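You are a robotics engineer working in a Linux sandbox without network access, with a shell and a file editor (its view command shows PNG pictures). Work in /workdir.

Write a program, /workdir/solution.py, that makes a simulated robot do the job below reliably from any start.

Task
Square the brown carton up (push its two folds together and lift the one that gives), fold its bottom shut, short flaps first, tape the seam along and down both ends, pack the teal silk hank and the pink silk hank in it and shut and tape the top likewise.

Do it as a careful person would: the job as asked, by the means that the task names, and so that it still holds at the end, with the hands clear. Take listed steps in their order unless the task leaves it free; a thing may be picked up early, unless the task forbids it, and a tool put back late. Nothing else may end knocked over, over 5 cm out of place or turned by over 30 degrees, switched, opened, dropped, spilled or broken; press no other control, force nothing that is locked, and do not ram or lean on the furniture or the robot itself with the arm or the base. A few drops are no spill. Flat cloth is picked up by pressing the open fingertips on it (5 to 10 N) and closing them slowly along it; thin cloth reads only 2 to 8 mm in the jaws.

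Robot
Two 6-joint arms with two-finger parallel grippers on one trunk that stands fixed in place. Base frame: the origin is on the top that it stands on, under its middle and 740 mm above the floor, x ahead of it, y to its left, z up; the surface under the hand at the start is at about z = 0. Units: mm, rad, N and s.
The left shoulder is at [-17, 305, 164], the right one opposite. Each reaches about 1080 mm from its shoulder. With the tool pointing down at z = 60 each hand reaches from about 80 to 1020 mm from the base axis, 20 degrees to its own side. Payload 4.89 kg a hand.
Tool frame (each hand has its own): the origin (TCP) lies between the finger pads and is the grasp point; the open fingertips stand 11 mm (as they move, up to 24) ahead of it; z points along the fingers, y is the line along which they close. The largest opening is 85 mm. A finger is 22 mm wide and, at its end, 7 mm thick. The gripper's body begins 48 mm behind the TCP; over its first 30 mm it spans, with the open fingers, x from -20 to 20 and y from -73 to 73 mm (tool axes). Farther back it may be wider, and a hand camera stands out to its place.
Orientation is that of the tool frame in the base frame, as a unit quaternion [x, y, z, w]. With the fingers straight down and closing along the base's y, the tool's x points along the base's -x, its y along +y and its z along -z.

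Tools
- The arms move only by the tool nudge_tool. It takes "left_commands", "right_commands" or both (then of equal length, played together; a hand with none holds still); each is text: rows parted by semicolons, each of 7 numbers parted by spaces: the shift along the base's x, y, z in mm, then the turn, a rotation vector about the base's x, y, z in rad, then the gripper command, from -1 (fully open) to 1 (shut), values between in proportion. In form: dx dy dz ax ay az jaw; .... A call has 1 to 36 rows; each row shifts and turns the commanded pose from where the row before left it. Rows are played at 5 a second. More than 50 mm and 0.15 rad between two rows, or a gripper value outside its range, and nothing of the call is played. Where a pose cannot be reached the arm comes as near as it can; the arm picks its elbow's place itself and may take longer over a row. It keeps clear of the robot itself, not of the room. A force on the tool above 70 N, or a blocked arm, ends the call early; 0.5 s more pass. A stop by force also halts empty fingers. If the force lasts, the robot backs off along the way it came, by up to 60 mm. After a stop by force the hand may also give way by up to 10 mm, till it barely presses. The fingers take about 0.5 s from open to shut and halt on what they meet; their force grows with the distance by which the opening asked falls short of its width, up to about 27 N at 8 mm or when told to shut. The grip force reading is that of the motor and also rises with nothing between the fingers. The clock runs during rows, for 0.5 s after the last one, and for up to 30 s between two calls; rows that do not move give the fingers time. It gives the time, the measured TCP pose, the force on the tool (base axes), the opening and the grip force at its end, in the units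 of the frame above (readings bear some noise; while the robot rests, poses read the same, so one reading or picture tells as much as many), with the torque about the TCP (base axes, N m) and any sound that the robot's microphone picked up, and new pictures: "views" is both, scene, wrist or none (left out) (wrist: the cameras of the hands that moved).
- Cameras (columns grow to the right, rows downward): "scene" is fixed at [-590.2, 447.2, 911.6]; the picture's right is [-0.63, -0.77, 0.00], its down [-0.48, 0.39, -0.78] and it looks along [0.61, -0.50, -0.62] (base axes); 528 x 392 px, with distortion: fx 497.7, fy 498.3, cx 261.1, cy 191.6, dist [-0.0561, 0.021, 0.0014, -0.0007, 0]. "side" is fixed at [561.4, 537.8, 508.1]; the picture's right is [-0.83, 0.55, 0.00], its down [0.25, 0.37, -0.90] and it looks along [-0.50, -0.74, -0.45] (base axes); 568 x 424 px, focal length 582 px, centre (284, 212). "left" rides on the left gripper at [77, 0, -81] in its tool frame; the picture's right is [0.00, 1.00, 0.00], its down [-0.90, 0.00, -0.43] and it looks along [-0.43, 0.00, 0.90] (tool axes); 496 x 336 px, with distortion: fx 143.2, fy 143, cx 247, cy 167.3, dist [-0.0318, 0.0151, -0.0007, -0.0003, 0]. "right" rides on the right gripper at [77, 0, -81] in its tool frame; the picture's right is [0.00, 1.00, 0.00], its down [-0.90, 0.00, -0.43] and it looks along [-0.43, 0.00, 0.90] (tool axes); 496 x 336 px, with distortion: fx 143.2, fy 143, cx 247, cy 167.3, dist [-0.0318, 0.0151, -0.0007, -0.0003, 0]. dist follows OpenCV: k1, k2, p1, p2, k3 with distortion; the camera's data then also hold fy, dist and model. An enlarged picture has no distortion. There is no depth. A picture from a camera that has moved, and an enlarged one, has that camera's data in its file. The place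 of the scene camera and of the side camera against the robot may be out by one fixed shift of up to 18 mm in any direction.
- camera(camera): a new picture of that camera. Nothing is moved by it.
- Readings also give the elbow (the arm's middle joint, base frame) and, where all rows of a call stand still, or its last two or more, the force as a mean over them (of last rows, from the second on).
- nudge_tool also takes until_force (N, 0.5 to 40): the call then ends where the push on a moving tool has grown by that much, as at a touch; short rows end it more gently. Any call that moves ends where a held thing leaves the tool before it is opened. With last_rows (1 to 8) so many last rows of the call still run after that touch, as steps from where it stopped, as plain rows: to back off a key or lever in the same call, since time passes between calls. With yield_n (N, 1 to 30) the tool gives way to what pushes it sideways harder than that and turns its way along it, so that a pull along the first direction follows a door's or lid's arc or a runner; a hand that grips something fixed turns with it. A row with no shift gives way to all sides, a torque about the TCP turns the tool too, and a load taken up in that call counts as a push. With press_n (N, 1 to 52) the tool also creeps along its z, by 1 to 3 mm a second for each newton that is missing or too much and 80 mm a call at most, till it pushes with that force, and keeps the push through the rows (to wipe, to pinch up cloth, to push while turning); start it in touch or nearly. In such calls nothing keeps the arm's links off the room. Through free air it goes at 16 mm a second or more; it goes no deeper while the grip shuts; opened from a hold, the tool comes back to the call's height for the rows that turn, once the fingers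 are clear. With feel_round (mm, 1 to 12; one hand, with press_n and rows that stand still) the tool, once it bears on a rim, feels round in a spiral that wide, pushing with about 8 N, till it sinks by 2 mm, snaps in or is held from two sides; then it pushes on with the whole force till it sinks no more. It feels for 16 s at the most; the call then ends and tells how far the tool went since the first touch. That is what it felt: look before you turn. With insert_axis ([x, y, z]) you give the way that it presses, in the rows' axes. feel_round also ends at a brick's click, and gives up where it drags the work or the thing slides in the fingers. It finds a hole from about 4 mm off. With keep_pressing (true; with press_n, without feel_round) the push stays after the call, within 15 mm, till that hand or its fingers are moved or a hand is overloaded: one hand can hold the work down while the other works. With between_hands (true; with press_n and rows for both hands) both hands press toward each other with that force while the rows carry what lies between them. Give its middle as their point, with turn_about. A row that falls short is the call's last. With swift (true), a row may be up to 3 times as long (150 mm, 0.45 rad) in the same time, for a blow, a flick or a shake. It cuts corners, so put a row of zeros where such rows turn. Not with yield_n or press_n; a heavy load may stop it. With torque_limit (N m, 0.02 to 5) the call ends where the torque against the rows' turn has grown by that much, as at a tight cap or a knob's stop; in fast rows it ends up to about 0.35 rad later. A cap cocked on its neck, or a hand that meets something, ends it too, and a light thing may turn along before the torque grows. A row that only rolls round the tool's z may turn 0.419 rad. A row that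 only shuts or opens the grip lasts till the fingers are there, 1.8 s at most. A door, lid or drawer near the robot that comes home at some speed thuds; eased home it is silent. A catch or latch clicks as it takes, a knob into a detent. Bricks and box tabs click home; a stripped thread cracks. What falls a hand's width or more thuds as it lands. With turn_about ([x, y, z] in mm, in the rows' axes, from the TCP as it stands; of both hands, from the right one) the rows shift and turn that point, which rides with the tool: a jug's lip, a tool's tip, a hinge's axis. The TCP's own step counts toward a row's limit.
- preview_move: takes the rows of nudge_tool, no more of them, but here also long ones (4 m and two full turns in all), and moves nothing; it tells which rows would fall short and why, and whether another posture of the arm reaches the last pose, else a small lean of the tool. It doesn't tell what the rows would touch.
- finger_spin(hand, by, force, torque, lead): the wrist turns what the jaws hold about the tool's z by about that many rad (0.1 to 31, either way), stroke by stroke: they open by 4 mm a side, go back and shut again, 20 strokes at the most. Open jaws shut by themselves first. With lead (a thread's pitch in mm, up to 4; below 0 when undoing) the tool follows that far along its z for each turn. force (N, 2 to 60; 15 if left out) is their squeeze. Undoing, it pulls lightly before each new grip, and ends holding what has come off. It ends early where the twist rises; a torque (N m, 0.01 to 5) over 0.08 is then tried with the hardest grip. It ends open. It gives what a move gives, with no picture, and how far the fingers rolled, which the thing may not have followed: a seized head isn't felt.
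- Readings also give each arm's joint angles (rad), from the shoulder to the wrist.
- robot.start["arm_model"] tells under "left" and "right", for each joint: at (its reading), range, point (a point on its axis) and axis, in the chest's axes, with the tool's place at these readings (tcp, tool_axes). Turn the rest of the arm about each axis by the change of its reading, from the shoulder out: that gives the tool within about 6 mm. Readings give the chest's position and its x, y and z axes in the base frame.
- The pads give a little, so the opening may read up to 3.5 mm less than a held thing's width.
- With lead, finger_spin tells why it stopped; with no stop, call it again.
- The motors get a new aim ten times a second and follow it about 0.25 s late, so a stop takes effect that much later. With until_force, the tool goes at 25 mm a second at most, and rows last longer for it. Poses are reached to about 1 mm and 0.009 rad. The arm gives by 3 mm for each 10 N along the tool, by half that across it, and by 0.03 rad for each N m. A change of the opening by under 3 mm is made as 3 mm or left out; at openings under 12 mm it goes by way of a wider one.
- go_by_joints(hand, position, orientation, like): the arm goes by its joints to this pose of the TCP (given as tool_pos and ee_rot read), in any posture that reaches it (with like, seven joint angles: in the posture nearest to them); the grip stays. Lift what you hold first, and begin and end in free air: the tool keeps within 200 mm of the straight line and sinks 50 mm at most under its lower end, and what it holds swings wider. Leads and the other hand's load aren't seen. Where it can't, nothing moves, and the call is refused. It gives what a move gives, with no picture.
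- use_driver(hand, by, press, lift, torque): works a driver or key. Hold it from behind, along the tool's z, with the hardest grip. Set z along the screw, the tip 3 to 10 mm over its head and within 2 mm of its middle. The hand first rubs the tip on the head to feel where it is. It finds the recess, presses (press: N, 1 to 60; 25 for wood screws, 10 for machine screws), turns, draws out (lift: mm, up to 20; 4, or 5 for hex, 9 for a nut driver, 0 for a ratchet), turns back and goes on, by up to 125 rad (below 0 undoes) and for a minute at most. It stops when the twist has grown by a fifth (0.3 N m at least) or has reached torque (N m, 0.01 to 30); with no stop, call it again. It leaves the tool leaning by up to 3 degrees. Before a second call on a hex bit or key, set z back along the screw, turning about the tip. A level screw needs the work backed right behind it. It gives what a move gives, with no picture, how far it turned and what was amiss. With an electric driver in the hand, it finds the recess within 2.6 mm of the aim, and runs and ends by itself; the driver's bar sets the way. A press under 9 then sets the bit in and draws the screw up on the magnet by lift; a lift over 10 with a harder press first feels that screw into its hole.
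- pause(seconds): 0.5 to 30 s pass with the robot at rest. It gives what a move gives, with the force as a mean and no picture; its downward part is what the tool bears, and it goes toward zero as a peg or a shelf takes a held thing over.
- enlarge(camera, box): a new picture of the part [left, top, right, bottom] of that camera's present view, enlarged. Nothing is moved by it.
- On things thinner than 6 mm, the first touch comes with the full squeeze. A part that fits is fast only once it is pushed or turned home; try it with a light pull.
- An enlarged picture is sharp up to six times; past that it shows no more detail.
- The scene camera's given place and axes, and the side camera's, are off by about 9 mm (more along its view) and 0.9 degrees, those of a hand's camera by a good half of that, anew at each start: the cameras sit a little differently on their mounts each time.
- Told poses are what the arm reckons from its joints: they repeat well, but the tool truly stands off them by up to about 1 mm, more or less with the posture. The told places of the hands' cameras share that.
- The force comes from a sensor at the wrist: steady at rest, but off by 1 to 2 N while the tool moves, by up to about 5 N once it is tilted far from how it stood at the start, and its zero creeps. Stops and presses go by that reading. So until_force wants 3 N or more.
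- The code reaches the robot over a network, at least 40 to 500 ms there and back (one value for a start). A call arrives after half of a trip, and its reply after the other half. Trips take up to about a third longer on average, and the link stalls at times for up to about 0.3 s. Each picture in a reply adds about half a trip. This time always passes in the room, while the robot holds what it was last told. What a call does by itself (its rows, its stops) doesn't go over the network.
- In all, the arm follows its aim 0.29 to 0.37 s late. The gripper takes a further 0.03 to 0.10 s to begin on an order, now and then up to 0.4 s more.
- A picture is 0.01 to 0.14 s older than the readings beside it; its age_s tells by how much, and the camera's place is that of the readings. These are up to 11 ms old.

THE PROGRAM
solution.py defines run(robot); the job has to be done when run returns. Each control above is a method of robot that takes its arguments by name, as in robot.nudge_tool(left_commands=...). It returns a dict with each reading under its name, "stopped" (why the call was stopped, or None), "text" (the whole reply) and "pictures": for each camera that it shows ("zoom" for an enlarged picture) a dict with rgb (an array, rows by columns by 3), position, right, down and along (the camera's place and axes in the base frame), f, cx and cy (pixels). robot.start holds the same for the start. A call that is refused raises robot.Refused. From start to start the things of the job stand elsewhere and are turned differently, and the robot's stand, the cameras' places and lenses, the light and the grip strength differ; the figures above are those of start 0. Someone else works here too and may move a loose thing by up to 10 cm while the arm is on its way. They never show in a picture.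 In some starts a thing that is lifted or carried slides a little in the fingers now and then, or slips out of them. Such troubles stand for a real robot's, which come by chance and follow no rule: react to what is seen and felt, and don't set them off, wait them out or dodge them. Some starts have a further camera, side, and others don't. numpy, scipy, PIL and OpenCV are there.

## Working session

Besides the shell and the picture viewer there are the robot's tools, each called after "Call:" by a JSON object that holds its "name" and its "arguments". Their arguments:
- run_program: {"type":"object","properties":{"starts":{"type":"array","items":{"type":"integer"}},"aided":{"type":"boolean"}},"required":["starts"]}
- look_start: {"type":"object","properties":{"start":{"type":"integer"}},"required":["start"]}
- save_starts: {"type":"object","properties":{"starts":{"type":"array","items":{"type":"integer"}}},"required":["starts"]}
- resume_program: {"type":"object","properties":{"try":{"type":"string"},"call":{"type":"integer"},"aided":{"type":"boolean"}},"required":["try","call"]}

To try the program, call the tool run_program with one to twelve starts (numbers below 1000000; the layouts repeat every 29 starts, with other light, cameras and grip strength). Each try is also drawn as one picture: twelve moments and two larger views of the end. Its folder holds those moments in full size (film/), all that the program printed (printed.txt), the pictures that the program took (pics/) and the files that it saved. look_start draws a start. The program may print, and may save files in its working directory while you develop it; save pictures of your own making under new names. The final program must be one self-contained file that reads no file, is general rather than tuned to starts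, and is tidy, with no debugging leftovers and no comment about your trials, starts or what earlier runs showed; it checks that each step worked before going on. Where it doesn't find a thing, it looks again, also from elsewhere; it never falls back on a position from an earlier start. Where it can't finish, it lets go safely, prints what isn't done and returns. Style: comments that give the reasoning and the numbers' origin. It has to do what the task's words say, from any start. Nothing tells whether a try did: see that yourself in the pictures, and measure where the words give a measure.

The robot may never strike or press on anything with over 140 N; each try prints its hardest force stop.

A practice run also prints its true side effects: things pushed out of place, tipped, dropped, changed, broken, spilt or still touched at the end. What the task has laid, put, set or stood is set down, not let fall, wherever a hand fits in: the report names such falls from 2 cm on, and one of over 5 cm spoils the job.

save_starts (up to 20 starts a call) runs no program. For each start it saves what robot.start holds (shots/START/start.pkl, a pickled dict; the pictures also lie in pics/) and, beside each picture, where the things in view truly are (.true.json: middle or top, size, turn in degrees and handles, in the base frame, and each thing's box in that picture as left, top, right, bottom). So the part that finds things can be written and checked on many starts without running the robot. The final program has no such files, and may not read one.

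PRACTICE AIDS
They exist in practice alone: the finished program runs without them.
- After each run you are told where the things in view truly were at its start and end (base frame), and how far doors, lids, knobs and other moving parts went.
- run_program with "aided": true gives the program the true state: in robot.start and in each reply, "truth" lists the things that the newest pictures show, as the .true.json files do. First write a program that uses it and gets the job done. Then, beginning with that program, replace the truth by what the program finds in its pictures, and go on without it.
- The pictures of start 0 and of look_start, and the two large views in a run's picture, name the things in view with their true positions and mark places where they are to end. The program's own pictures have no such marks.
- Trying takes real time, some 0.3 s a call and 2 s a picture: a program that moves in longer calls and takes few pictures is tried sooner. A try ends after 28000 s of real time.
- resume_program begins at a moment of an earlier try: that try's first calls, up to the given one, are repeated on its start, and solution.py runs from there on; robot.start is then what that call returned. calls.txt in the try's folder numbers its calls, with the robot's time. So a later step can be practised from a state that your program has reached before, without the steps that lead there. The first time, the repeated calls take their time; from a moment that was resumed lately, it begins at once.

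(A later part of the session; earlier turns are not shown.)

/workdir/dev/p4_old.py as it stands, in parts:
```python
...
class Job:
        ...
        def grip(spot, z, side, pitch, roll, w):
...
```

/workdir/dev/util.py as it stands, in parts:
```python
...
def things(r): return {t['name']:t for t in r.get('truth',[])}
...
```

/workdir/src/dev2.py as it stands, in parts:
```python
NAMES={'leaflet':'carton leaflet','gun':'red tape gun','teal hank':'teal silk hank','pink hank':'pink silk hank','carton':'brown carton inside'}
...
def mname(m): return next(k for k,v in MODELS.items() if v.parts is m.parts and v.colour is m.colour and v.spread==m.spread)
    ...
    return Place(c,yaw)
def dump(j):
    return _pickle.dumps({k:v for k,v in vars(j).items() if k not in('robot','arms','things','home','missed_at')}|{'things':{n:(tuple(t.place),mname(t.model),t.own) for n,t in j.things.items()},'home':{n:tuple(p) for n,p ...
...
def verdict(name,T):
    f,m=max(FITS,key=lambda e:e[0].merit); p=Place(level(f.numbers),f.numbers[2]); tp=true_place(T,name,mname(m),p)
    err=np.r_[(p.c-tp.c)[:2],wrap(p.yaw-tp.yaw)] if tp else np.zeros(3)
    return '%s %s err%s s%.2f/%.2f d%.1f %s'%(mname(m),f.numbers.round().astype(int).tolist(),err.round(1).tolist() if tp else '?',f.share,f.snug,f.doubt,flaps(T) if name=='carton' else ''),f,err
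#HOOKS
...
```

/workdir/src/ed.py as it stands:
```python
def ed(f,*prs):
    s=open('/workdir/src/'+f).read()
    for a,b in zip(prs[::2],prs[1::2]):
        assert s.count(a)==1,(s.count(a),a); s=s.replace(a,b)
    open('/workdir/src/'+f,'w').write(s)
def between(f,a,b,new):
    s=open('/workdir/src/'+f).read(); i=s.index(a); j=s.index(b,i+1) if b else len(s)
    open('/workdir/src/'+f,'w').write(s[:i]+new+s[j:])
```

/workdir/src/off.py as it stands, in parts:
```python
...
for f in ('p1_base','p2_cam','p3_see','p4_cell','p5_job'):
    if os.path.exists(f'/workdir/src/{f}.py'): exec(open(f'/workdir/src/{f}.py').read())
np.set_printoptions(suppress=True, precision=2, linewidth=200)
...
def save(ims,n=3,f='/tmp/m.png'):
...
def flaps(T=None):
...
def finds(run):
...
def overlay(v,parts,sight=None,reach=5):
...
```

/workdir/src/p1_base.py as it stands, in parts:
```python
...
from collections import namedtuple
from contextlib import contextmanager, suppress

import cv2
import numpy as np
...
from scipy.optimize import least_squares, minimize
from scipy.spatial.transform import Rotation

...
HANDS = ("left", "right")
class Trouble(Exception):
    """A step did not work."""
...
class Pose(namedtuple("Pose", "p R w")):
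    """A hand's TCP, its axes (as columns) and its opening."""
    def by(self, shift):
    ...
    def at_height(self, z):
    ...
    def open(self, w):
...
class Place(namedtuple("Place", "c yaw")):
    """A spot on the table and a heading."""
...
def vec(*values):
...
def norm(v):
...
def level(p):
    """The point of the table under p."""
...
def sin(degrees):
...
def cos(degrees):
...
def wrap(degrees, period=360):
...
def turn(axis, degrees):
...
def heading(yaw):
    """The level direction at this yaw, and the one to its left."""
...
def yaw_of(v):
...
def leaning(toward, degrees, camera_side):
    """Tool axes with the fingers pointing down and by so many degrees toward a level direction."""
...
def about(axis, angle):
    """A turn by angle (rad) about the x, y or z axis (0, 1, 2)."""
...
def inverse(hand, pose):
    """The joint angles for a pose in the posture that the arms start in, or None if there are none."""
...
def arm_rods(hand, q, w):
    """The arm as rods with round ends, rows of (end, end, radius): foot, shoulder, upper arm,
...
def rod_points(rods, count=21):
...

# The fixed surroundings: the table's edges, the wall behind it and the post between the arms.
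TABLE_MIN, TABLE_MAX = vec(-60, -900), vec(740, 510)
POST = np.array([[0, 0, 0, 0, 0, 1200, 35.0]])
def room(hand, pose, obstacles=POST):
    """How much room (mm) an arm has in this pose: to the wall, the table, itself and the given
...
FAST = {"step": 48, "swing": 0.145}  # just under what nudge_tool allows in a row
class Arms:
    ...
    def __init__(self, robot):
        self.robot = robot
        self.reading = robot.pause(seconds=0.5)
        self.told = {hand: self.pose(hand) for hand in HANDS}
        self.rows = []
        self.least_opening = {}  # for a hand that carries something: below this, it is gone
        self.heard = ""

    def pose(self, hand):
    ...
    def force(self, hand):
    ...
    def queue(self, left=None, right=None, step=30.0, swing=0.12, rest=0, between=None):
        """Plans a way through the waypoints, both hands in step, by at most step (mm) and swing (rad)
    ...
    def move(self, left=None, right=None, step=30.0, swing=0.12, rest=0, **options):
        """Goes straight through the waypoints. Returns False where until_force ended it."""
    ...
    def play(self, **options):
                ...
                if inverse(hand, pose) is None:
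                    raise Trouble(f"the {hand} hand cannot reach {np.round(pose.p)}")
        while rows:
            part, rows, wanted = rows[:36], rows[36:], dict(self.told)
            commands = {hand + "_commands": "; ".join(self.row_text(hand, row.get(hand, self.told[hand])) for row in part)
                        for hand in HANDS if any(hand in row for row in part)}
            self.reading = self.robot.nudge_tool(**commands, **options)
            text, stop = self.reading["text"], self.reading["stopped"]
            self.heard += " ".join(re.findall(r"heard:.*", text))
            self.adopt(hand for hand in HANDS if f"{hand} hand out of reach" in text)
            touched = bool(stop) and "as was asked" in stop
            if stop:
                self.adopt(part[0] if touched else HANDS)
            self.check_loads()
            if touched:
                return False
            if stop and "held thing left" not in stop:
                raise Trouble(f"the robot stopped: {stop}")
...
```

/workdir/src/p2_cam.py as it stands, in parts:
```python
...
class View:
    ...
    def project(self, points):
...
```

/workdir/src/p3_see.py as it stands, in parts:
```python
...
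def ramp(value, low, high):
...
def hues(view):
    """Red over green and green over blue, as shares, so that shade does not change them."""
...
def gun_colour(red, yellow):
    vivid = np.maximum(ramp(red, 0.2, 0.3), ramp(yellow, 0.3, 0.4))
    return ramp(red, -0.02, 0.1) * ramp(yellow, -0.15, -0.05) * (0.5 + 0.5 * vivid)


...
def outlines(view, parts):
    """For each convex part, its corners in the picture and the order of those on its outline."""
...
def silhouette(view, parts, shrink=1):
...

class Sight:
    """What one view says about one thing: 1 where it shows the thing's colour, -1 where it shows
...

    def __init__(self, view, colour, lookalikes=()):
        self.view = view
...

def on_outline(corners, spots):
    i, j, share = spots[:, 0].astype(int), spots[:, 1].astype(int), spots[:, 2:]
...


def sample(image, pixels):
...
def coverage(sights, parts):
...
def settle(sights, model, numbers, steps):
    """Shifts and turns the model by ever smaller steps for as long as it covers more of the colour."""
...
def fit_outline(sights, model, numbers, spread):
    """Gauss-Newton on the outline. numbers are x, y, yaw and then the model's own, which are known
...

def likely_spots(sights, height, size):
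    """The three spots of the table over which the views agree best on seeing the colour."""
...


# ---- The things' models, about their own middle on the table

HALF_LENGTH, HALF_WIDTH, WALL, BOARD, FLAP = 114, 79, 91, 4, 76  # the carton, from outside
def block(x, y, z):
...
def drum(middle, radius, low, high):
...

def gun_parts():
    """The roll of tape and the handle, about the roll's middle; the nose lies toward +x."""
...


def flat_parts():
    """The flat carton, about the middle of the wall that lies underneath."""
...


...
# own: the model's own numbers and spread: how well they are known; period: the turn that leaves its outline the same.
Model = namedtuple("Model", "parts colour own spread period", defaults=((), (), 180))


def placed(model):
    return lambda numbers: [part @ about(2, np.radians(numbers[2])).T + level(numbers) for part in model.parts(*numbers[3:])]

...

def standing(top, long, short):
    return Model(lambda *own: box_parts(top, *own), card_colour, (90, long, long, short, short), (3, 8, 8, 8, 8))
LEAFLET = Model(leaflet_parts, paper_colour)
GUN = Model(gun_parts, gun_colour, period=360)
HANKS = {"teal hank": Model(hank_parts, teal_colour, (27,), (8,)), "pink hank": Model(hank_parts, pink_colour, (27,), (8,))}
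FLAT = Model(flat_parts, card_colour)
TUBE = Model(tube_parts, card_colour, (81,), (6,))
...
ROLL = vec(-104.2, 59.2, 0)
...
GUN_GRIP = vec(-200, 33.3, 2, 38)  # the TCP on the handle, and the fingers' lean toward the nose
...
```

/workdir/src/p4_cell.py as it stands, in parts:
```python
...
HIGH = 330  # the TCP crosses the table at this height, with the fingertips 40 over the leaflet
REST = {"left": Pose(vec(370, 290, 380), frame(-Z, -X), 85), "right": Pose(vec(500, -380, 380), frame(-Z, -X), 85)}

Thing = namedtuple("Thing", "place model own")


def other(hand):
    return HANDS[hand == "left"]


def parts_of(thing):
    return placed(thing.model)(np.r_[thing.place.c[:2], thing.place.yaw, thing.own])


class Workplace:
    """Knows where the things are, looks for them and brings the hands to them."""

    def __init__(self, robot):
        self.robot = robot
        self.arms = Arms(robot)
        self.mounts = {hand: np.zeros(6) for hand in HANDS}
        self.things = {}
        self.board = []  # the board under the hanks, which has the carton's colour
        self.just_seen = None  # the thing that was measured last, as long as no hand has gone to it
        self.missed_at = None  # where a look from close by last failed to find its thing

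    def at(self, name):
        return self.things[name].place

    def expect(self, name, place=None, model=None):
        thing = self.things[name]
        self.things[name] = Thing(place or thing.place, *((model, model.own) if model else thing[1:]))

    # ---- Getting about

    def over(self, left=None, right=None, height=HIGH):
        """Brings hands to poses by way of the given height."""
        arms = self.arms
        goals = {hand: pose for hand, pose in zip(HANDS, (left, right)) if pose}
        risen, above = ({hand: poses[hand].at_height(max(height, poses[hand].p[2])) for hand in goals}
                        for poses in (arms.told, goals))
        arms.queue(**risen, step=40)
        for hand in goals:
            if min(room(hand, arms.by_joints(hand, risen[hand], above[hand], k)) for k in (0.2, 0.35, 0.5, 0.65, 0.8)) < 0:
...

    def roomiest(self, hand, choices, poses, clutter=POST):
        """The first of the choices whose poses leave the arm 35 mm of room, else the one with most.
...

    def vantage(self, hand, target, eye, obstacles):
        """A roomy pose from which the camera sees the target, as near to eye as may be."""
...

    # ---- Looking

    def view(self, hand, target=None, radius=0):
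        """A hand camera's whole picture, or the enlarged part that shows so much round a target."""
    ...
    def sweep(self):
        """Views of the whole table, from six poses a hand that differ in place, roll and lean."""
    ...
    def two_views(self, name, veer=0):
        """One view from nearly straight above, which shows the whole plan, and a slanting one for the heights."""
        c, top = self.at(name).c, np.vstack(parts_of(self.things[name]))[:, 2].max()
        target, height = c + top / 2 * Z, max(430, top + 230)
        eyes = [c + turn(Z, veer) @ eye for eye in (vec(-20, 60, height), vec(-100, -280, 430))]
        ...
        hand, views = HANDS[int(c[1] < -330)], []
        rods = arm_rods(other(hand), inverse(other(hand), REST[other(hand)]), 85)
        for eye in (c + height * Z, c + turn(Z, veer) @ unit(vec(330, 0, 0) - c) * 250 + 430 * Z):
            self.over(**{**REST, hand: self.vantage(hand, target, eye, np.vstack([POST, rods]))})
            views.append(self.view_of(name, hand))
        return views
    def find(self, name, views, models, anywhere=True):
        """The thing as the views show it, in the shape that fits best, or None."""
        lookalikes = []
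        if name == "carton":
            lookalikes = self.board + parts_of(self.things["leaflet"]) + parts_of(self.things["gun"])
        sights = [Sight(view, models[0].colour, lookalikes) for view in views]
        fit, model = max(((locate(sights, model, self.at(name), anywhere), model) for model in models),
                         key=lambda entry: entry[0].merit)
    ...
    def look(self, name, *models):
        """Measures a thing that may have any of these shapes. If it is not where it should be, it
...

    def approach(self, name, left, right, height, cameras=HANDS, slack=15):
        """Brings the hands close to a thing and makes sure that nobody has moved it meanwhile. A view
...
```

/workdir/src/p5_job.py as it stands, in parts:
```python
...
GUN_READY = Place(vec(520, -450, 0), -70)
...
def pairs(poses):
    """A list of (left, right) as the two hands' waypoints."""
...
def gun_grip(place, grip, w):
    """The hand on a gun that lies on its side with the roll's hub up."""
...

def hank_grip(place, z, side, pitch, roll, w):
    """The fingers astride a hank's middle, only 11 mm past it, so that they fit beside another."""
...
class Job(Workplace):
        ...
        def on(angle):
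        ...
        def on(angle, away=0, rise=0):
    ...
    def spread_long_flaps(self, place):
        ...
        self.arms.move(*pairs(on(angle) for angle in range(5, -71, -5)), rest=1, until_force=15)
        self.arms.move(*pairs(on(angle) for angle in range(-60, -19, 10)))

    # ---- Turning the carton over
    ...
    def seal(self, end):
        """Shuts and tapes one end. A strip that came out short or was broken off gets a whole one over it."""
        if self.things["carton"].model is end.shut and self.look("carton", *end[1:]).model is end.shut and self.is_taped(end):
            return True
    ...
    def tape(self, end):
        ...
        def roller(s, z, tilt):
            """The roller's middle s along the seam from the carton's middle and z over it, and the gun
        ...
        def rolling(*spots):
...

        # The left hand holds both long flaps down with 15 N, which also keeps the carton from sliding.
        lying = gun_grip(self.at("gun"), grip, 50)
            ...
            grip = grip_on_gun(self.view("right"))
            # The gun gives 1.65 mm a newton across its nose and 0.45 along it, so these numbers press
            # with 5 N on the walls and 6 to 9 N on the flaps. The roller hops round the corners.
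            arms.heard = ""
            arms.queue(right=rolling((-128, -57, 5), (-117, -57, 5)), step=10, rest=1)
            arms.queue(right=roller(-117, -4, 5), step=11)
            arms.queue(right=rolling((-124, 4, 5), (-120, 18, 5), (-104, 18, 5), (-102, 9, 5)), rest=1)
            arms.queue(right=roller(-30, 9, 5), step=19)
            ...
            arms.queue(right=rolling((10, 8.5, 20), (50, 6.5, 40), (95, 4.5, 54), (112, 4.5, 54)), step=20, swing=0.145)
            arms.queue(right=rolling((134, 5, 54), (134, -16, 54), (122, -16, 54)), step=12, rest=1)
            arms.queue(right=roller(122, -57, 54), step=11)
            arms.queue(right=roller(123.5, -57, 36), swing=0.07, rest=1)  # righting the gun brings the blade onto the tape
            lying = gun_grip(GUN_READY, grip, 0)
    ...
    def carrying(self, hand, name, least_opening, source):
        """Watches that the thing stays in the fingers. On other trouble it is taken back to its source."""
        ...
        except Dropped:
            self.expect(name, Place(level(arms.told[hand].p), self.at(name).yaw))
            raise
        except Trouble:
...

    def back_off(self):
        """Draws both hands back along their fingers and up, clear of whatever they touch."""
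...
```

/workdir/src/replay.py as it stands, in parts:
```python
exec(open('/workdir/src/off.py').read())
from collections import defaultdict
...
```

View /tmp/m.png

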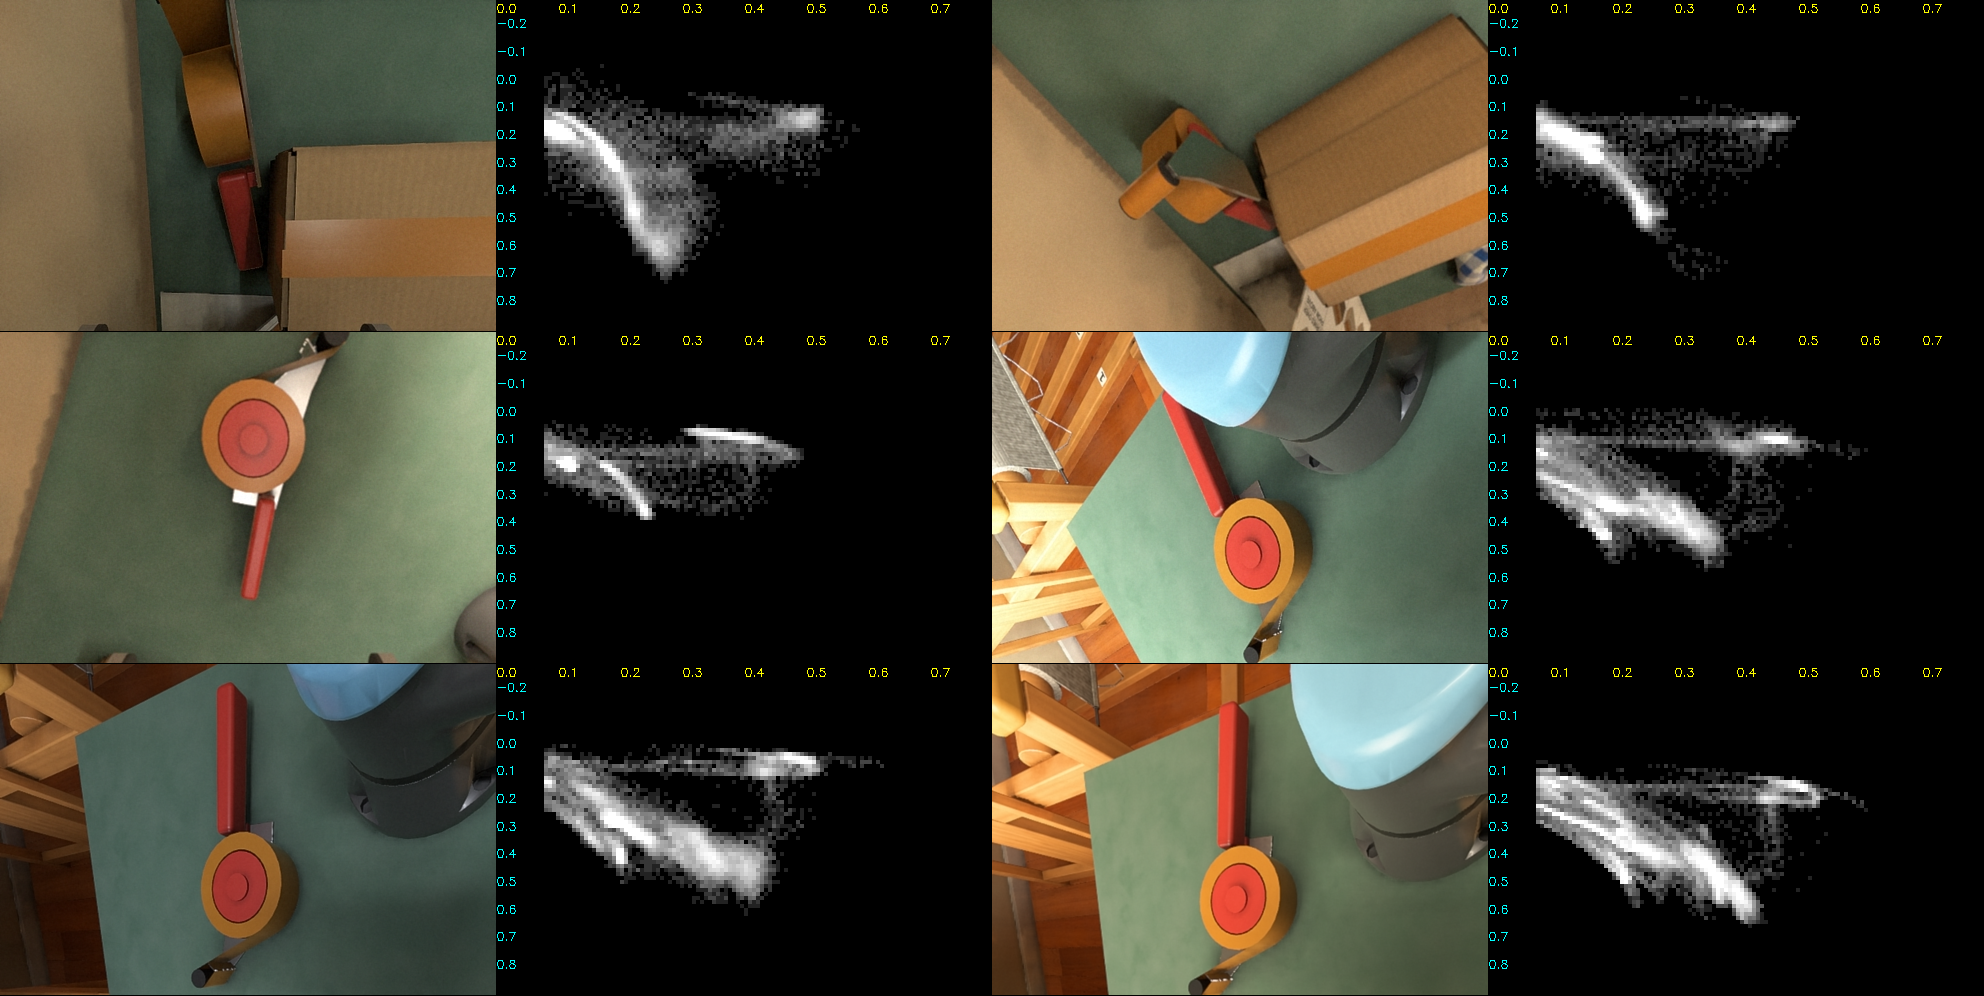

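```bash
cd /workdir/src; mkdir -p ../bak; cp -r . ../bak/src_061; cat > /tmp/e.py <<'E'
from ed import *
ed('p1_base.py','from scipy.spatial.transform import Rotation','from scipy.spatial import ConvexHull\nfrom scipy.spatial.transform import Rotation',
'from contextlib import contextmanager, suppress\n','from contextlib import contextmanager, suppress\nfrom itertools import product\n',
'''# The fixed surroundings:''','''def solid_gap(rods, solids):
    """The least distance between rods and convex solids, given by their faces; near an edge it errs on the safe side."""
    points, radii = rod_points(rods)
    return min((((points @ faces[:, :3].T + faces[:, 3]).max(1) - radii).min() for faces in solids), default=np.inf)


# The fixed surroundings:''')

ed('p3_see.py','(0.5 + 0.5 * vivid)\n','''(0.45 + 0.55 * vivid)  # in glare, tape is as pale as card


def handle_colour(red, yellow):
    return ramp(red - yellow, 0.05, 0.18) * ramp(yellow, -0.06, 0)
''')
between('p3_see.py','class Sight:','def on_outline','''def behind(carton, points, eye):
    """Which points the standing carton's walls hide from the eye."""
    rise = np.maximum(top_of(carton) - points[:, 2:], 0) / (eye[2] - points[:, 2:])
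    rays = points + np.linspace(0, 1, 20)[:, None, None] * np.minimum(rise, 1) * (eye - points)
    inside = (abs((rays - carton.place.c) @ np.transpose(carton.place.axes)) < (HALF_LENGTH, HALF_WIDTH)).all(2)
    return inside.any(0) & ~inside.all(0)


class Sight:
    """What one view says about one thing: 1 where it shows the thing's colour, -1 where it shows
    another, and 0 where it cannot tell because an arm is in the way or the background looks alike."""

    def __init__(self, view, colour, lookalikes=(), carton=None):
        self.view, self.carton = view, carton
        ground = view.at_height(view.pixels, 0)[..., :2]
        backed = ((ground > TABLE_MIN + 8) & (ground < TABLE_MAX - 8)).all(2)
        if colour not in (card_colour, paper_colour):  # vivid things stand out from the wall, too
            backed |= ground[..., 0] > TABLE_MAX[0] - 9
        self.known = backed & ~view.hidden & (silhouette(view, lookalikes) == 0)
        self.score = ((2 * colour(*hues(view)) - 1) * self.known).astype(np.float32)
        width, height = view.size[0] // 2, view.size[1] // 2
        self.coarse = cv2.resize(self.score[:2 * height, :2 * width], (width, height), interpolation=cv2.INTER_AREA)

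    def edges(self, parts, reach):
        """Points on the model's outline, as (corner, next corner, share between them), their outward
        normals, and how many pixels out the thing's edge lies (nan if there is none in reach)."""
        spots, normals, first, everything = [], [], 0, []
        for corners, order in outlines(self.view, parts):
            for i, j in zip(order, np.roll(order, -1)):
                span = corners[j] - corners[i]
                count = min(int(norm(span) / 5 + 0.7), 150)
                spots += [(first + i, first + j, (k + 0.5) / count) for k in range(count)]
                normals += [vec(span[1], -span[0]) / (norm(span) + 1e-9)] * count
            first += len(corners)
            everything.append(corners)
        spots, normals = np.reshape(spots, (-1, 3)), np.reshape(normals, (-1, 2))
        points = on_outline(np.vstack(everything), spots)
        keep = ((sample(silhouette(self.view, parts), points + 2.5 * normals) < 0.3)
                & (sample(self.known, points + 3 * normals) > 0.9) & (sample(self.known, points - 3 * normals) > 0.9))
        if self.carton:
            keep &= ~behind(self.carton, on_outline(np.vstack(parts), spots), self.view.eye)
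        spots, normals, points = spots[keep], normals[keep], points[keep]
        steps = np.arange(-reach, reach + 0.1, 0.25)
        rise = 0
        for gap in (0.7, 2.0):
            inner, outer = (sample(self.score, points[:, None] + (steps + side)[:, None] * normals[:, None])
                            for side in (-gap, gap))
            rise = rise + (inner - outer) * (outer != 0) * (inner != 0)
        best = np.argmax(rise - 0.5 * abs(steps) / reach, axis=1)
        return spots, normals, np.where(rise[np.arange(len(best)), best] > 1.0, steps[best], np.nan)

    def vote(self, points):
        return sample(self.score, self.view.project(points))


''')
between('p3_see.py','def likely_spots','# ---- The things','''def over_table(heights):
    """A grid of points over the whole table."""
    return np.stack(np.meshgrid(*[np.arange(low, high, 8.0) for low, high in zip(TABLE_MIN, TABLE_MAX)], heights), axis=-1)


def likely_spots(sights, height, size):
    """The three spots of the table over which the views agree best on seeing the colour."""
    points = over_table([height])[:, :, 0]
    votes = np.array([sight.vote(points) for sight in sights])
    votes = cv2.GaussianBlur(np.maximum(votes.sum(0), 0) / np.maximum((votes != 0).sum(0), 1), (0, 0), size / 24)
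    spots = []
    for _ in range(3):
        spots.append(points.reshape(-1, 3)[votes.argmax()])
        votes[np.linalg.norm(points - spots[-1], axis=2) < size] = -1
    return spots


''')
between('p3_see.py','def gun_parts','def flat_parts','''def gun_axes(yaw, pitch=0, roll=0):
    """x points toward the nose, and z out of the roll's hub."""
    return about(2, np.radians(yaw)) @ about(1, np.radians(pitch)) @ about(0, np.radians(roll))


HANDLE = vec(-123.5, -26, 0)  # its middle, from the roll's
GUN_PARTS = [drum(0 * X, 53.8, -23, 25), HANDLE + block((-65.5, 65.5), (-10.5, 10.5), (-13, 13))]


def gun_parts(height=29, pitch=0, roll=0):
    """The roll of tape and the handle, about the roll's middle."""
    return [part @ gun_axes(0, pitch, roll).T + height * Z for part in GUN_PARTS]


''')
between('p3_see.py','def placed','def standing','''Thing = namedtuple("Thing", "place model own")


def placed(model):
    return lambda numbers: [part @ about(2, np.radians(numbers[2])).T + level(numbers) for part in model.parts(*numbers[3:])]


def parts_of(thing):
    return placed(thing.model)(np.r_[thing.place.c[:2], thing.place.yaw, thing.own])


def top_of(thing):
    return np.vstack(parts_of(thing))[:, 2].max()


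def upright_guesses(sights, model, yaw):
    corners = np.vstack(model.parts(*model.own))
    return [np.r_[spot[:2], yaw + more, model.own]
            for spot in likely_spots(sights, corners[:, 2].mean(), np.ptp(corners[:, 1]))
            for more in np.arange(10, model.period, 20) - model.period / 2]


def fallen_gun_guesses(views):
    """A fallen gun may lie any way up. Its handle is the only long red thing, so that is found
    first, as the line that is red in most views; then the roll is tried all round both its ends."""
    sights = [Sight(view, handle_colour) for view in views]

    def votes(points):
        return sum(np.maximum(sight.vote(points), 0) for sight in sights)

    points = over_table(np.arange(12, 300, 12.0)).reshape(-1, 3)
    points = points[np.argsort(-votes(points))[:400]]
    ways = list(product(range(0, 180, 8), range(-80, 81, 8)))
    lines = np.array([np.outer(range(-56, 57, 14), gun_axes(*way)[:, 0]) for way in ways])
    spot, way = divmod(votes(points[:, None, None] + lines).sum(2).argmax(), len(ways))
    guesses = []
    for (yaw, pitch), roll in product((ways[way], (ways[way][0] - 180, -ways[way][1])), range(-180, 180, 30)):
        x, y, height = points[spot] - gun_axes(yaw, pitch, roll) @ HANDLE
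        guesses.append(vec(x, y, yaw, height, pitch, roll))
    return guesses


def locate(sights, model, guess, anywhere=True):
    """The best fit of the model: at the guess if it fits there, else near it, else anywhere."""
    shape, numbers = placed(model), np.r_[guess.c[:2], guess.yaw, model.own]
    fits = []
    for steps in ((), (40, 20, 10, 5)):
        fits.append(fit_outline(sights, shape, settle(sights, shape, numbers, steps)[1], model.spread))
        if not anywhere or fits[-1].snug > 0.85 and fits[-1].doubt < 3:
            return fits[-1]
    if model is FALLEN_GUN:
        starts = fallen_gun_guesses([sight.view for sight in sights])
    else:
        starts = upright_guesses(sights, model, guess.yaw)
    starts.sort(key=lambda numbers: -coverage(sights, shape(numbers)))
    settled = sorted((settle(sights, shape, numbers, (32, 16, 8, 4)) for numbers in starts[:5]), key=lambda s: -s[0])
    fits += [fit_outline(sights, shape, numbers, model.spread) for _, numbers in settled[:3]]
    return max(fits, key=lambda fit: fit.merit)


''')
ed('p3_see.py','''defaults=((), (), 180))


Thing''','''defaults=((), (), 180))
Thing''','''GUN = Model(gun_parts, gun_colour, period=360)
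''','''GUN = Model(gun_parts, gun_colour, period=360)
FALLEN_GUN = GUN._replace(own=(29, 0, 0), spread=(30, 30, 30))
''')
ed('p4_cell.py','''Thing = namedtuple("Thing", "place model own")

''','','''def parts_of(thing):
    return placed(thing.model)(np.r_[thing.place.c[:2], thing.place.yaw, thing.own])


''','',
'''        c, top = self.at(name).c, np.vstack(parts_of(self.things[name]))[:, 2].max()
''','''        c, top = self.at(name).c, top_of(self.things[name])
        if name == "leaflet":  # where it is parked, only its right end has table behind it
            c = vec(c[0], min(c[1], 200), 0)
''',
'''        lookalikes = []
        if name == "carton":
            lookalikes = self.board + parts_of(self.things["leaflet"]) + parts_of(self.things["gun"])
        sights = [Sight(view, models[0].colour, lookalikes) for view in views]
''','''        lookalikes, carton = [], self.things.get("carton")
        if name == "carton":
            lookalikes, carton = self.board + parts_of(self.things["leaflet"]) + parts_of(self.things["gun"]), None
        sights = [Sight(view, models[0].colour, lookalikes, carton) for view in views]
''')
between('p4_cell.py','    def roomiest','    def vantage','''    def roomiest(self, hand, choices, poses, clutter=()):
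        """The first of the choices whose poses leave the arm 35 mm of room, else the one with most.
        The clutter (convex parts) is light and gives way, so 10 mm of room to it count as enough."""
        obstacles, solids = self.obstacles(hand), [ConvexHull(part).equations for part in clutter]
        most, best = 0, None
        for choice in choices:
            least = 35
            for pose in poses(choice):
                least = min(least, room(hand, pose, obstacles))
                if least > most:
                    least = min(least, 25 + solid_gap(arm_rods(hand, inverse(hand, pose), pose.w)[4:], solids))
                if least <= most:
                    break
            else:
                most, best = least, choice
            if most == 35:
                break
        if best is None:
            raise Trouble(f"the {hand} hand has no room to work")
        return best

''')
ed('p5_job.py','''        self.arms.move(*pairs(on(angle) for angle in range(-60, -19, 10)))
''','''        # Straight away, the way that the flaps' edges spring back; on the arc these catch under the fingertips.
        self.arms.move(*[self.arms.told[hand].by(45 * inward + 60 * Z) for hand, inward in zip(HANDS, (-t, t))], step=15)
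''')
E
PYTHONPATH=. python3 /tmp/e.py
cat >> /tmp/x <<'E'
E
python3 - <<'E'
import sys; sys.path.insert(0,'/workdir/src')
from ed import *
ed('dev2.py','''def dump(j):''','''def true_gun(t):
    d=vec(*t['handles'][0])-t['centre']
    def res(n):
        A=gun_axes(*n); return np.r_[A@vec(-93.5,-17,0)-d,np.degrees(np.arccos(np.clip(A[2,2],-1,1)))-t['tilt'],0.5*wrap(yaw_of(A[:,0])-t['yaw'])]
    n=min((least_squares(res,vec(t['yaw'],p,r)) for r in(-150,-90,-20,20,90,150) for p in(-30,30)),key=lambda f:f.cost).x
    c=t['centre']+gun_axes(*n)@vec(36.8,9.2,0); return vec(c[0],c[1],n[0],c[2],n[1],wrap(n[2]))
def dump(j):''','''    return '%s %s err''','''    if mname(m)=='FALLEN_GUN' and tp:
        err=f.numbers-true_gun(T[NAMES[name]]); err[[2,4,5]]=wrap(err[[2,4,5]])
    return '%s %s err''')
E
cat > /tmp/a.py <<'E'
exec(open('/workdir/src/off.py').read())
ims=[]
for d,name,calls,ms,anywhere,get in finds('061_start2'):
    if name=='gun' and calls[-1] in (219,309,312,330,335):
        j,vs,models,T=get(); FITS.clear(); t=time.time(); r=j.find(name,vs,[FALLEN_GUN],anywhere); text,f,err=verdict(name,T); print(d,calls[-2:],text,time.time()-t)
        for g,m in FITS: print('    ',g.numbers.round(),np.array(g[1:]))
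        for v in vs[-2:]: ims.append(overlay(v,placed(m)(f.numbers),Sight(v,m.colour)))
save(ims[:6],3)
E
python3 /tmp/a.py
```

```text
061_start2 [217, 219] FALLEN_GUN [568, -228, -51, 32, 0, -5] err[0.9, -0.8, 0.3, 3.3, -0.3, -4.9] s0.89/0.83 d0.4  1.0354247093200684
     [ 568. -228.  -51.   32.   -0.   -5.] [   0.89    0.83    0.35 7360.12]
061_start2 [308, 309] FALLEN_GUN [652, -107, -78, 37, 2, -6] err[20.9, 6.6, -0.1, -16.6, 22.4, 84.4] s0.45/0.18 d0.9  0.9752380847930908
     [ 652. -107.  -78.   37.    2.   -6.] [   0.45    0.18    0.85 1191.76]
061_start2 [311, 312] FALLEN_GUN [568, 41, 111, -21, 43, 46] err[-63.1, 155.1, -171.1, -74.4, 63.4, 135.9] s0.39/0.20 d1.3  1.734224557876587
     [568.  41. 111. -21.  43.  46.] [   0.39    0.2     1.32 2854.85]
061_start2 [329, 330] FALLEN_GUN [647, -99, -41, 7, 25, -29] err? s0.43/0.37 d5.2  4.079380512237549
     [647. -99. -41.   7.  25. -29.] [  0.43   0.37   5.17 293.8 ]
061_start2 [334, 335] FALLEN_GUN [665, -123, -75, 56, -14, -31] err[34.2, -9.6, 3.1, 2.9, 6.1, 58.8] s0.46/0.30 d1.1  1.147129774093628
     [ 665. -123.  -75.   56.  -14.  -31.] [   0.46    0.3     1.06 2095.06]
```

```bash
cd /workdir/src; cat > /tmp/a.py <<'E'
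exec(open('/workdir/src/off.py').read())
ims=[]
for d,name,calls,ms,anywhere,get in finds('061_start2'):
    if name=='gun' and calls[-1] in (309,312,335):
        j,vs,models,T=get(); g=fallen_gun_guesses(vs); tr=true_gun(T['red tape gun']); print(tr,level(tr)+tr[3]*Z+gun_axes(*tr[[2,4,5]])@HANDLE); n=g[0]; print(n,level(n)+n[3]*Z+gun_axes(*n[[2,4,5]])@HANDLE)
        S=[Sight(v,gun_colour,(),j.things['carton']) for v in vs]; f=fit_outline(S,placed(GUN),tr,(30,30,30)); print(f)
        if calls[-1]==312:
          for v,s in zip(vs,S): ims+=[overlay(v,placed(GUN)(tr),s),np.dstack([s.score,Sight(v,handle_colour).score,s.score]).__mul__(127).__add__(127).astype(np.uint8)]
save(ims,4)
E
python3 /tmp/a.py
```

```text
[ 630.64 -113.9   -78.3    53.31  -20.56  -90.02] [605.35   8.27  34.28]
[ 643.95  112.87   80.    -79.78   48.   -180.  ] [604.  36.  12.]
Fit(numbers=array([ 631.54, -113.2 ,  -78.6 ,   51.87,  -21.32,  -90.5 ]), share=np.float64(0.8415841584158416), snug=np.float64(0.5148514851485149), doubt=0.543706490060772, merit=np.float64(3585.7845724880103))
[ 630.64 -113.9   -78.3    53.31  -20.56  -90.02] [605.35   8.27  34.28]
[ 643.95   64.87   80.    -43.78   48.   -180.  ] [604. -12.  48.]
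Fit(numbers=array([ 630.43, -113.26,  -79.37,   51.73,  -21.37,  -88.6 ]), share=np.float64(0.8333333333333334), snug=np.float64(0.5497512437810945), doubt=0.32389435143202544, merit=np.float64(5940.928473135725))
[ 630.64 -113.9   -78.3    53.31  -20.56  -90.02] [605.35   8.27  34.28]
[ 650.07   85.65   72.    -90.39   56.   -180.  ] [604.  28.  12.]
Fit(numbers=array([ 631.  , -113.14,  -77.2 ,   52.5 ,  -20.53,  -92.79]), share=np.float64(0.8181818181818182), snug=np.float64(0.569377990430622), doubt=0.46750110862838323, merit=np.float64(4208.49800482207))
```

View /tmp/m.png

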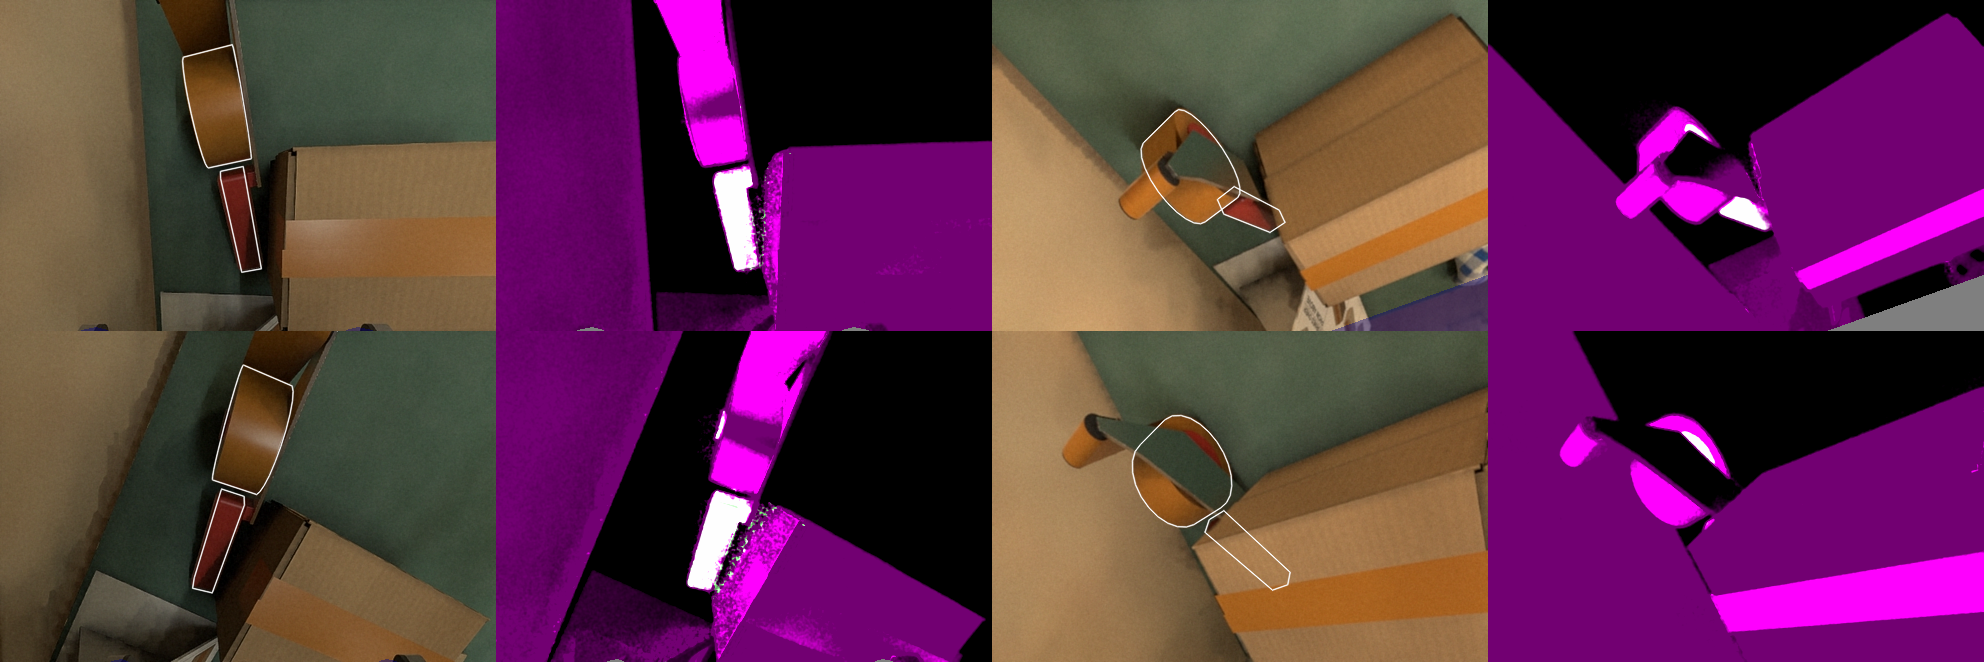

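```bash
cd /workdir/src; cat > /tmp/e.py <<'E'
from ed import *
ed('p4_cell.py','''    def approach(self''','''    def search(self, name, model):
        """Measures a thing that has fallen. It may have bounced far or lie behind the carton, so
        it is viewed from four sides: first with all that is round it, and then closely."""
        self.just_seen = None
        for radius in (420, 220):
            c = np.clip(self.at(name).c, (150, -650, 0), (620, 300, 0))
            hand, views = HANDS[int(c[1] < -200)], []
            for side in range(45, 405, 90):
                self.go_and_see(hand, self.at(name).c + 60 * Z, c + 140 * heading(side)[0] + 480 * Z)
                views.append(self.view(hand, self.at(name).c + 60 * Z, radius))
            thing = self.find(name, views, [model]) or self.find(name, views + self.sweep(), [model])
            if not thing:
                raise Trouble(f"the {name} is nowhere to be seen")
            self.things[name] = thing
        return thing

    def approach(self''',
'''        rods = arm_rods(other(hand), inverse(other(hand), REST[other(hand)]), 85)
        for eye in (c + height''','''        for eye in (c + height''',
'''            self.over(**{**REST, hand: self.vantage(hand, target, eye, np.vstack([POST, rods]))})
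''','''            self.go_and_see(hand, target, eye)
''',
'''    # ---- Looking

''','''    def go_and_see(self, hand, target, eye):
        rods = arm_rods(other(hand), inverse(other(hand), REST[other(hand)]), 85)
        self.over(**{**REST, hand: self.vantage(hand, target, eye, np.vstack([POST, rods]))})

    # ---- Looking

''')
ed('p3_see.py','''

def gun_parts(''','''NOSE = np.array([(x, y, z) for x, y in ((117, -50), (110, -73), (70, -70), (-70, -42), (-70, 20), (38, 38))
                 for z in (-29, 29)])  # round the steel plate, which mirrors the table and so is left out of the outline


def gun_parts(''')
ed('p5_job.py','''def hank_grip(''','''def handle_grip(middle, axes, w, quarter, lean, side, back, skew=0):
    """The hand on the handle of a gun that lies anyhow, so many quarter turns round from the usual grip."""
    return Pose(middle + axes @ (level(GUN_GRIP) - ROLL - back * X),
                axes @ turn(X, 90 * quarter + skew) @ leaning(X, lean, side * X), w)


# For each of those quarters, the pitch and roll nearest to hub up at which the hand stays off the table.
# Rolled by less than 70 degrees the gun settles on its plate; at 90 it stands on its rim, to be taken again.
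LAYINGS = {0: [(0, 0)], 1: [(0, -30)], -1: [(0, 30)], 2: [(15, -60), (-12, -90)]}


def hank_grip(''',
'''        if self.things["carton"].model is end.shut and''','''        if self.things["gun"].model is FALLEN_GUN:
            return self.pick_gun_up(end)
        if self.things["carton"].model is end.shut and''',
'''    def back_off(self):''','''    def pick_gun_up(self, end):
        """Takes the fallen gun by its handle and lays it down in the open, hub up or nearer to it."""
        arms, carton = self.arms, self.look("carton", *end[1:])
        place, _, (height, pitch, roll) = self.search("gun", FALLEN_GUN)
        middle, axes = place.c + height * Z, gun_axes(place.yaw, pitch, roll)
        in_the_open = place.c[1] < carton.place.c[1] - HALF_WIDTH - 190  # its handle can swing round
        if in_the_open and axes[2, 2] > cos(15):
            self.expect("gun", model=GUN)
            return False
        high = 250 if in_the_open else top_of(carton) + 170
        spot = gun_grip(GUN_READY, GUN_GRIP, 0).at_height(high).p - 40 * Y

        def taking(style):
            pose = handle_grip(middle, axes, 48, *style)
            return [pose, pose.by(-60 * pose.R[:, 2]), pose.at_height(high), Pose(spot, pose.R, 48)]

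        def laying(yaw, pitch, roll):
            axes = gun_axes(GUN_READY.yaw + yaw, pitch, roll)
            pose = handle_grip(-(np.vstack([*GUN_PARTS, NOSE]) @ axes[2]).min() * Z, axes, 55, *style[:4])
            pose = pose.by(level(spot - pose.p))
            return [pose, pose.by(-70 * pose.R[:, 2] + 10 * Z), pose.at_height(high)]

        self.over(left=REST["left"])
        styles = [(quarter, lean, side, back, skew) for back, skew, quarter, lean, side in
                  product((0, 35, 70), (0, 18, -18), LAYINGS, (38, 20, 0, 50, -20, -38), (1, -1))]
        clutter = parts_of(carton) + parts_of(self.things["leaflet"]) + [middle + part @ axes.T for part in (GUN_PARTS[0], NOSE)]
        style = self.roomiest("right", styles, taking, clutter)
        ways = [(yaw, *tilt) for tilt in LAYINGS[style[0]] for yaw in sorted(range(-180, 180, 20), key=abs)]
        way = self.roomiest("right", ways, lambda way: laying(*way), parts_of(carton))
        print('   style', style, way)
        (taken, ready, *carried), (laid, clear, above) = taking(style), laying(*way)
        self.over(right=ready, height=max(high, HIGH))
        if not arms.move(right=taken, step=5, until_force=12):
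            raise Trouble("the fingers met something on their way to the gun")
        arms.move(right=taken.open(0), rest=2)
        with self.carrying("right", "gun", 12, taken):
            arms.queue(right=[pose.open(0) for pose in carried])
            arms.queue(right=above.open(0), between=arms.by_joints, **FAST)
            arms.move(right=laid.open(0).by(30 * Z), step=20)
            arms.move(right=laid.open(0), step=5, until_force=15)
        self.expect("gun", Place(level(laid.p) + 96 * heading(GUN_READY.yaw + way[0])[0], GUN_READY.yaw + way[0]))
        arms.move(right=arms.told["right"].open(laid.w), rest=2)
        arms.move(right=clear, step=8)
        return False

    def back_off(self):''',
'''            self.expect(name, Place(level(arms.told[hand].p), self.at(name).yaw))
''','''            self.expect(name, Place(level(arms.told[hand].p), self.at(name).yaw), HANKS.get(name, FALLEN_GUN))
''',
'''        # The left hand holds both long flaps down''','''        def onto_wall(s, z, tilt, push):
            """Puts the roller against an end wall, and returns the s at which it pushes as hard as it should."""
            give = 1.65 * cos(tilt) ** 2 + 0.45 * sin(tilt) ** 2  # mm a newton, across and along the nose
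            outward, free = np.sign(s), arms.force("right")
            for _ in range(3):
                arms.move(right=roller(s, z, tilt), step=11, rest=1)
                felt = outward * (free - arms.force("right")) @ e
                print('   wall', s, round(felt, 1))
                s -= outward * give * np.clip(push - felt, -4, 5)
                if felt > 2.5:
                    break
            return s

        # The left hand holds both long flaps down''',
'''            # The gun gives 1.65 mm a newton across its nose and 0.45 along it, so these numbers press
            # with 5 N on the walls and 6 to 9 N on the flaps. The roller hops round the corners.
            arms.heard = ""
            arms.queue(right=rolling((-128, -57, 5), (-117, -57, 5)), step=10, rest=1)
            arms.queue(right=roller(-117, -4, 5), step=11)
''','''            # The tape takes under 4 N, and 8 N across the nose pry the gun loose. The heights over the
            # flaps press with 7 to 10 N. The roller hops round the corners.
            arms.queue(right=roller(onto_wall(-117, -57, 5, 5.5), -4, 5), step=11)
''',
'''            arms.queue(right=rolling((134, 5, 54), (134, -16, 54), (122, -16, 54)), step=12, rest=1)
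            arms.queue(right=roller(122, -57, 54), step=11)
            arms.queue(right=roller(123.5, -57, 36),''','''            arms.move(right=rolling((134, 5, 54), (134, -16, 54)), step=12)
            s = onto_wall(121, -16, 54, 7)
            arms.queue(right=rolling((s, -16, 54), (s, -57, 54)), step=11)
            arms.queue(right=roller(s + 1.5, -57, 36),''')
ed('p1_base.py','''        self.heard = ""
''','','''            self.heard += " ".join(re.findall(r"heard:.*", text))
''','')
E
PYTHONPATH=. python3 /tmp/e.py; echo "STOP=5" > e.py; ./mk; ./dr 2 | tail -5; ./mk 061_start2 164
```

```text
   wall 116.67705098312484 0.0
   wall 112.35410196624969 0.0
   taped [1, 1, 1, 1]
END 176 327s 
dry done
```

Call:
{"name": "resume_program", "arguments": {"try": "061_start2", "call": 164, "aided": true}}

```text
start 2: the program ran to its end; ended at 440 s after 32 calls; force stops 0; side effects: none; picture: runs/062_start2/film.png
truly, at the start (base frame, mm): brown carton middle [163.0, -174.0, 2.0], turned -84.0 degrees; teal silk hank middle [243.0, 109.0, 27.0], turned -79.0 degrees; brown carton inside top [124.0, -178.0, 79.0], turned -84.0 degrees; pink silk hank middle [159.0, 92.0, 27.0], turned -79.0 degrees; carton leaflet middle [494.0, -242.0, 133.0], turned -99.0 degrees; red tape gun middle [183.0, -546.0, 29.0], turned -2.0 degrees; brown carton back top flap middle [262.0, -314.0, 11.0], turned to 0.0 degrees (shut 90.0, open 0.0); brown carton back wall middle [179.0, -323.0, 11.0], turned to 178.0 degrees (shut 90.0, open 0.0)
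truly, at the end (base frame, mm): brown carton middle [458.0, -73.0, 122.0], turned 1.0 degrees; teal silk hank middle [243.0, 109.0, 27.0], turned -79.0 degrees; brown carton inside top [456.0, 3.0, 161.0], turned 1.0 degrees; pink silk hank middle [159.0, 92.0, 27.0], turned -79.0 degrees; brown carton back bottom flap middle [458.0, 42.0, 167.0], turned to 90.3 degrees (shut 90.0, open 0.0); brown carton back wall middle [457.0, 80.0, 122.0], turned to 90.9 degrees (shut 90.0, open 0.0); red tape gun middle [498.0, -420.0, 29.0], turned -70.0 degrees; brown carton left bottom flap middle [384.0, 1.0, 163.0], turned to 90.0 degrees (shut 90.0, open 0.0); blue towel middle [290.0, 366.0, 26.0], its own corners [[234.0, 280.0, 9.0], [267.0, 335.0, 1.0], [325.0, 450.0, 1.0], [230.0, 330.0, 14.0]], 16% lying open; brown carton left wall middle [345.0, 1.0, 122.0], turned to 89.1 degrees (shut 90.0, open 0.0); carton leaflet middle [626.0, 325.0, 133.0], turned -91.0 degrees; brown carton right bottom flap middle [531.0, 6.0, 163.0], turned to 90.0 degrees (shut 90.0, open 0.0); brown carton front bottom flap middle [457.0, -35.0, 167.0], turned to 90.3 degrees (shut 90.0, open 0.0); brown carton back top flap middle [457.0, 80.0, 38.0], turned to 0.9 degrees (shut 90.0, open 0.0); brown carton right wall middle [569.0, 6.0, 122.0], turned to 89.1 degrees (shut 90.0, open 0.0); brown carton left top flap middle [346.0, 1.0, 42.0], turned to 0.3 degrees (shut 90.0, open 0.0)
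truly, parts that move: brown carton back top flap turns from 90 (shut) to 0 (open) degrees: 0 at the start, 0 to 0.9 on the way, 0.9 at the end; brown carton back wall turns from 90 (shut) to 0 (open) degrees: 178 at the start, 45.1 to 178 on the way, 90.9 at the end; brown carton back bottom flap turns from 90 (shut) to 0 (open) degrees: 0 at the start, 0 to 90.3 on the way, 90.3 at the end; brown carton front top flap turns from 90 (shut) to 0 (open) degrees: 0 at the start, -0.1 to 0.8 on the way, 0.6 at the end; brown carton left top flap turns from 90 (shut) to 0 (open) degrees: 0 at the start, 0 to 0.3 on the way, 0.3 at the end; brown carton left wall turns from 90 (shut) to 0 (open) degrees: 2 at the start, 2 to 134.9 on the way, 89.1 at the end; brown carton left bottom flap turns from 90 (shut) to 0 (open) degrees: 0 at the start, 0 to 158.5 on the way, 90 at the end; brown carton front bottom flap turns from 90 (shut) to 0 (open) degrees: 0 at the start, 0 to 90.3 on the way, 90.3 at the end
```

```bash
cd /workdir/src; W=140 ./show
```

```text
== runs/062_start2
4#164
  grip#179 [-200.9   33.     1.7   45. ]
   wall -117 5.8
  grip#182 [-200.8   33.1    1.5   44.7]
   wall 121 4.4
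     vivid [0.29, 0.39, 0.41, 0.4, 0.39, 0.36]
     vivid [0.33, 0.32, 0.31, 0.31, 0.3, 0.32]
     vivid [0.19, 0.25, 0.28, 0.32, 0.32, 0.32]
     vivid [0.2, 0.19, 0.21, 0.2, 0.19, 0.2]
   taped [np.float64(1.0), np.float64(1.0), np.float64(1.0), np.float64(1.0)]
END 195 440s 
07:29:52
```

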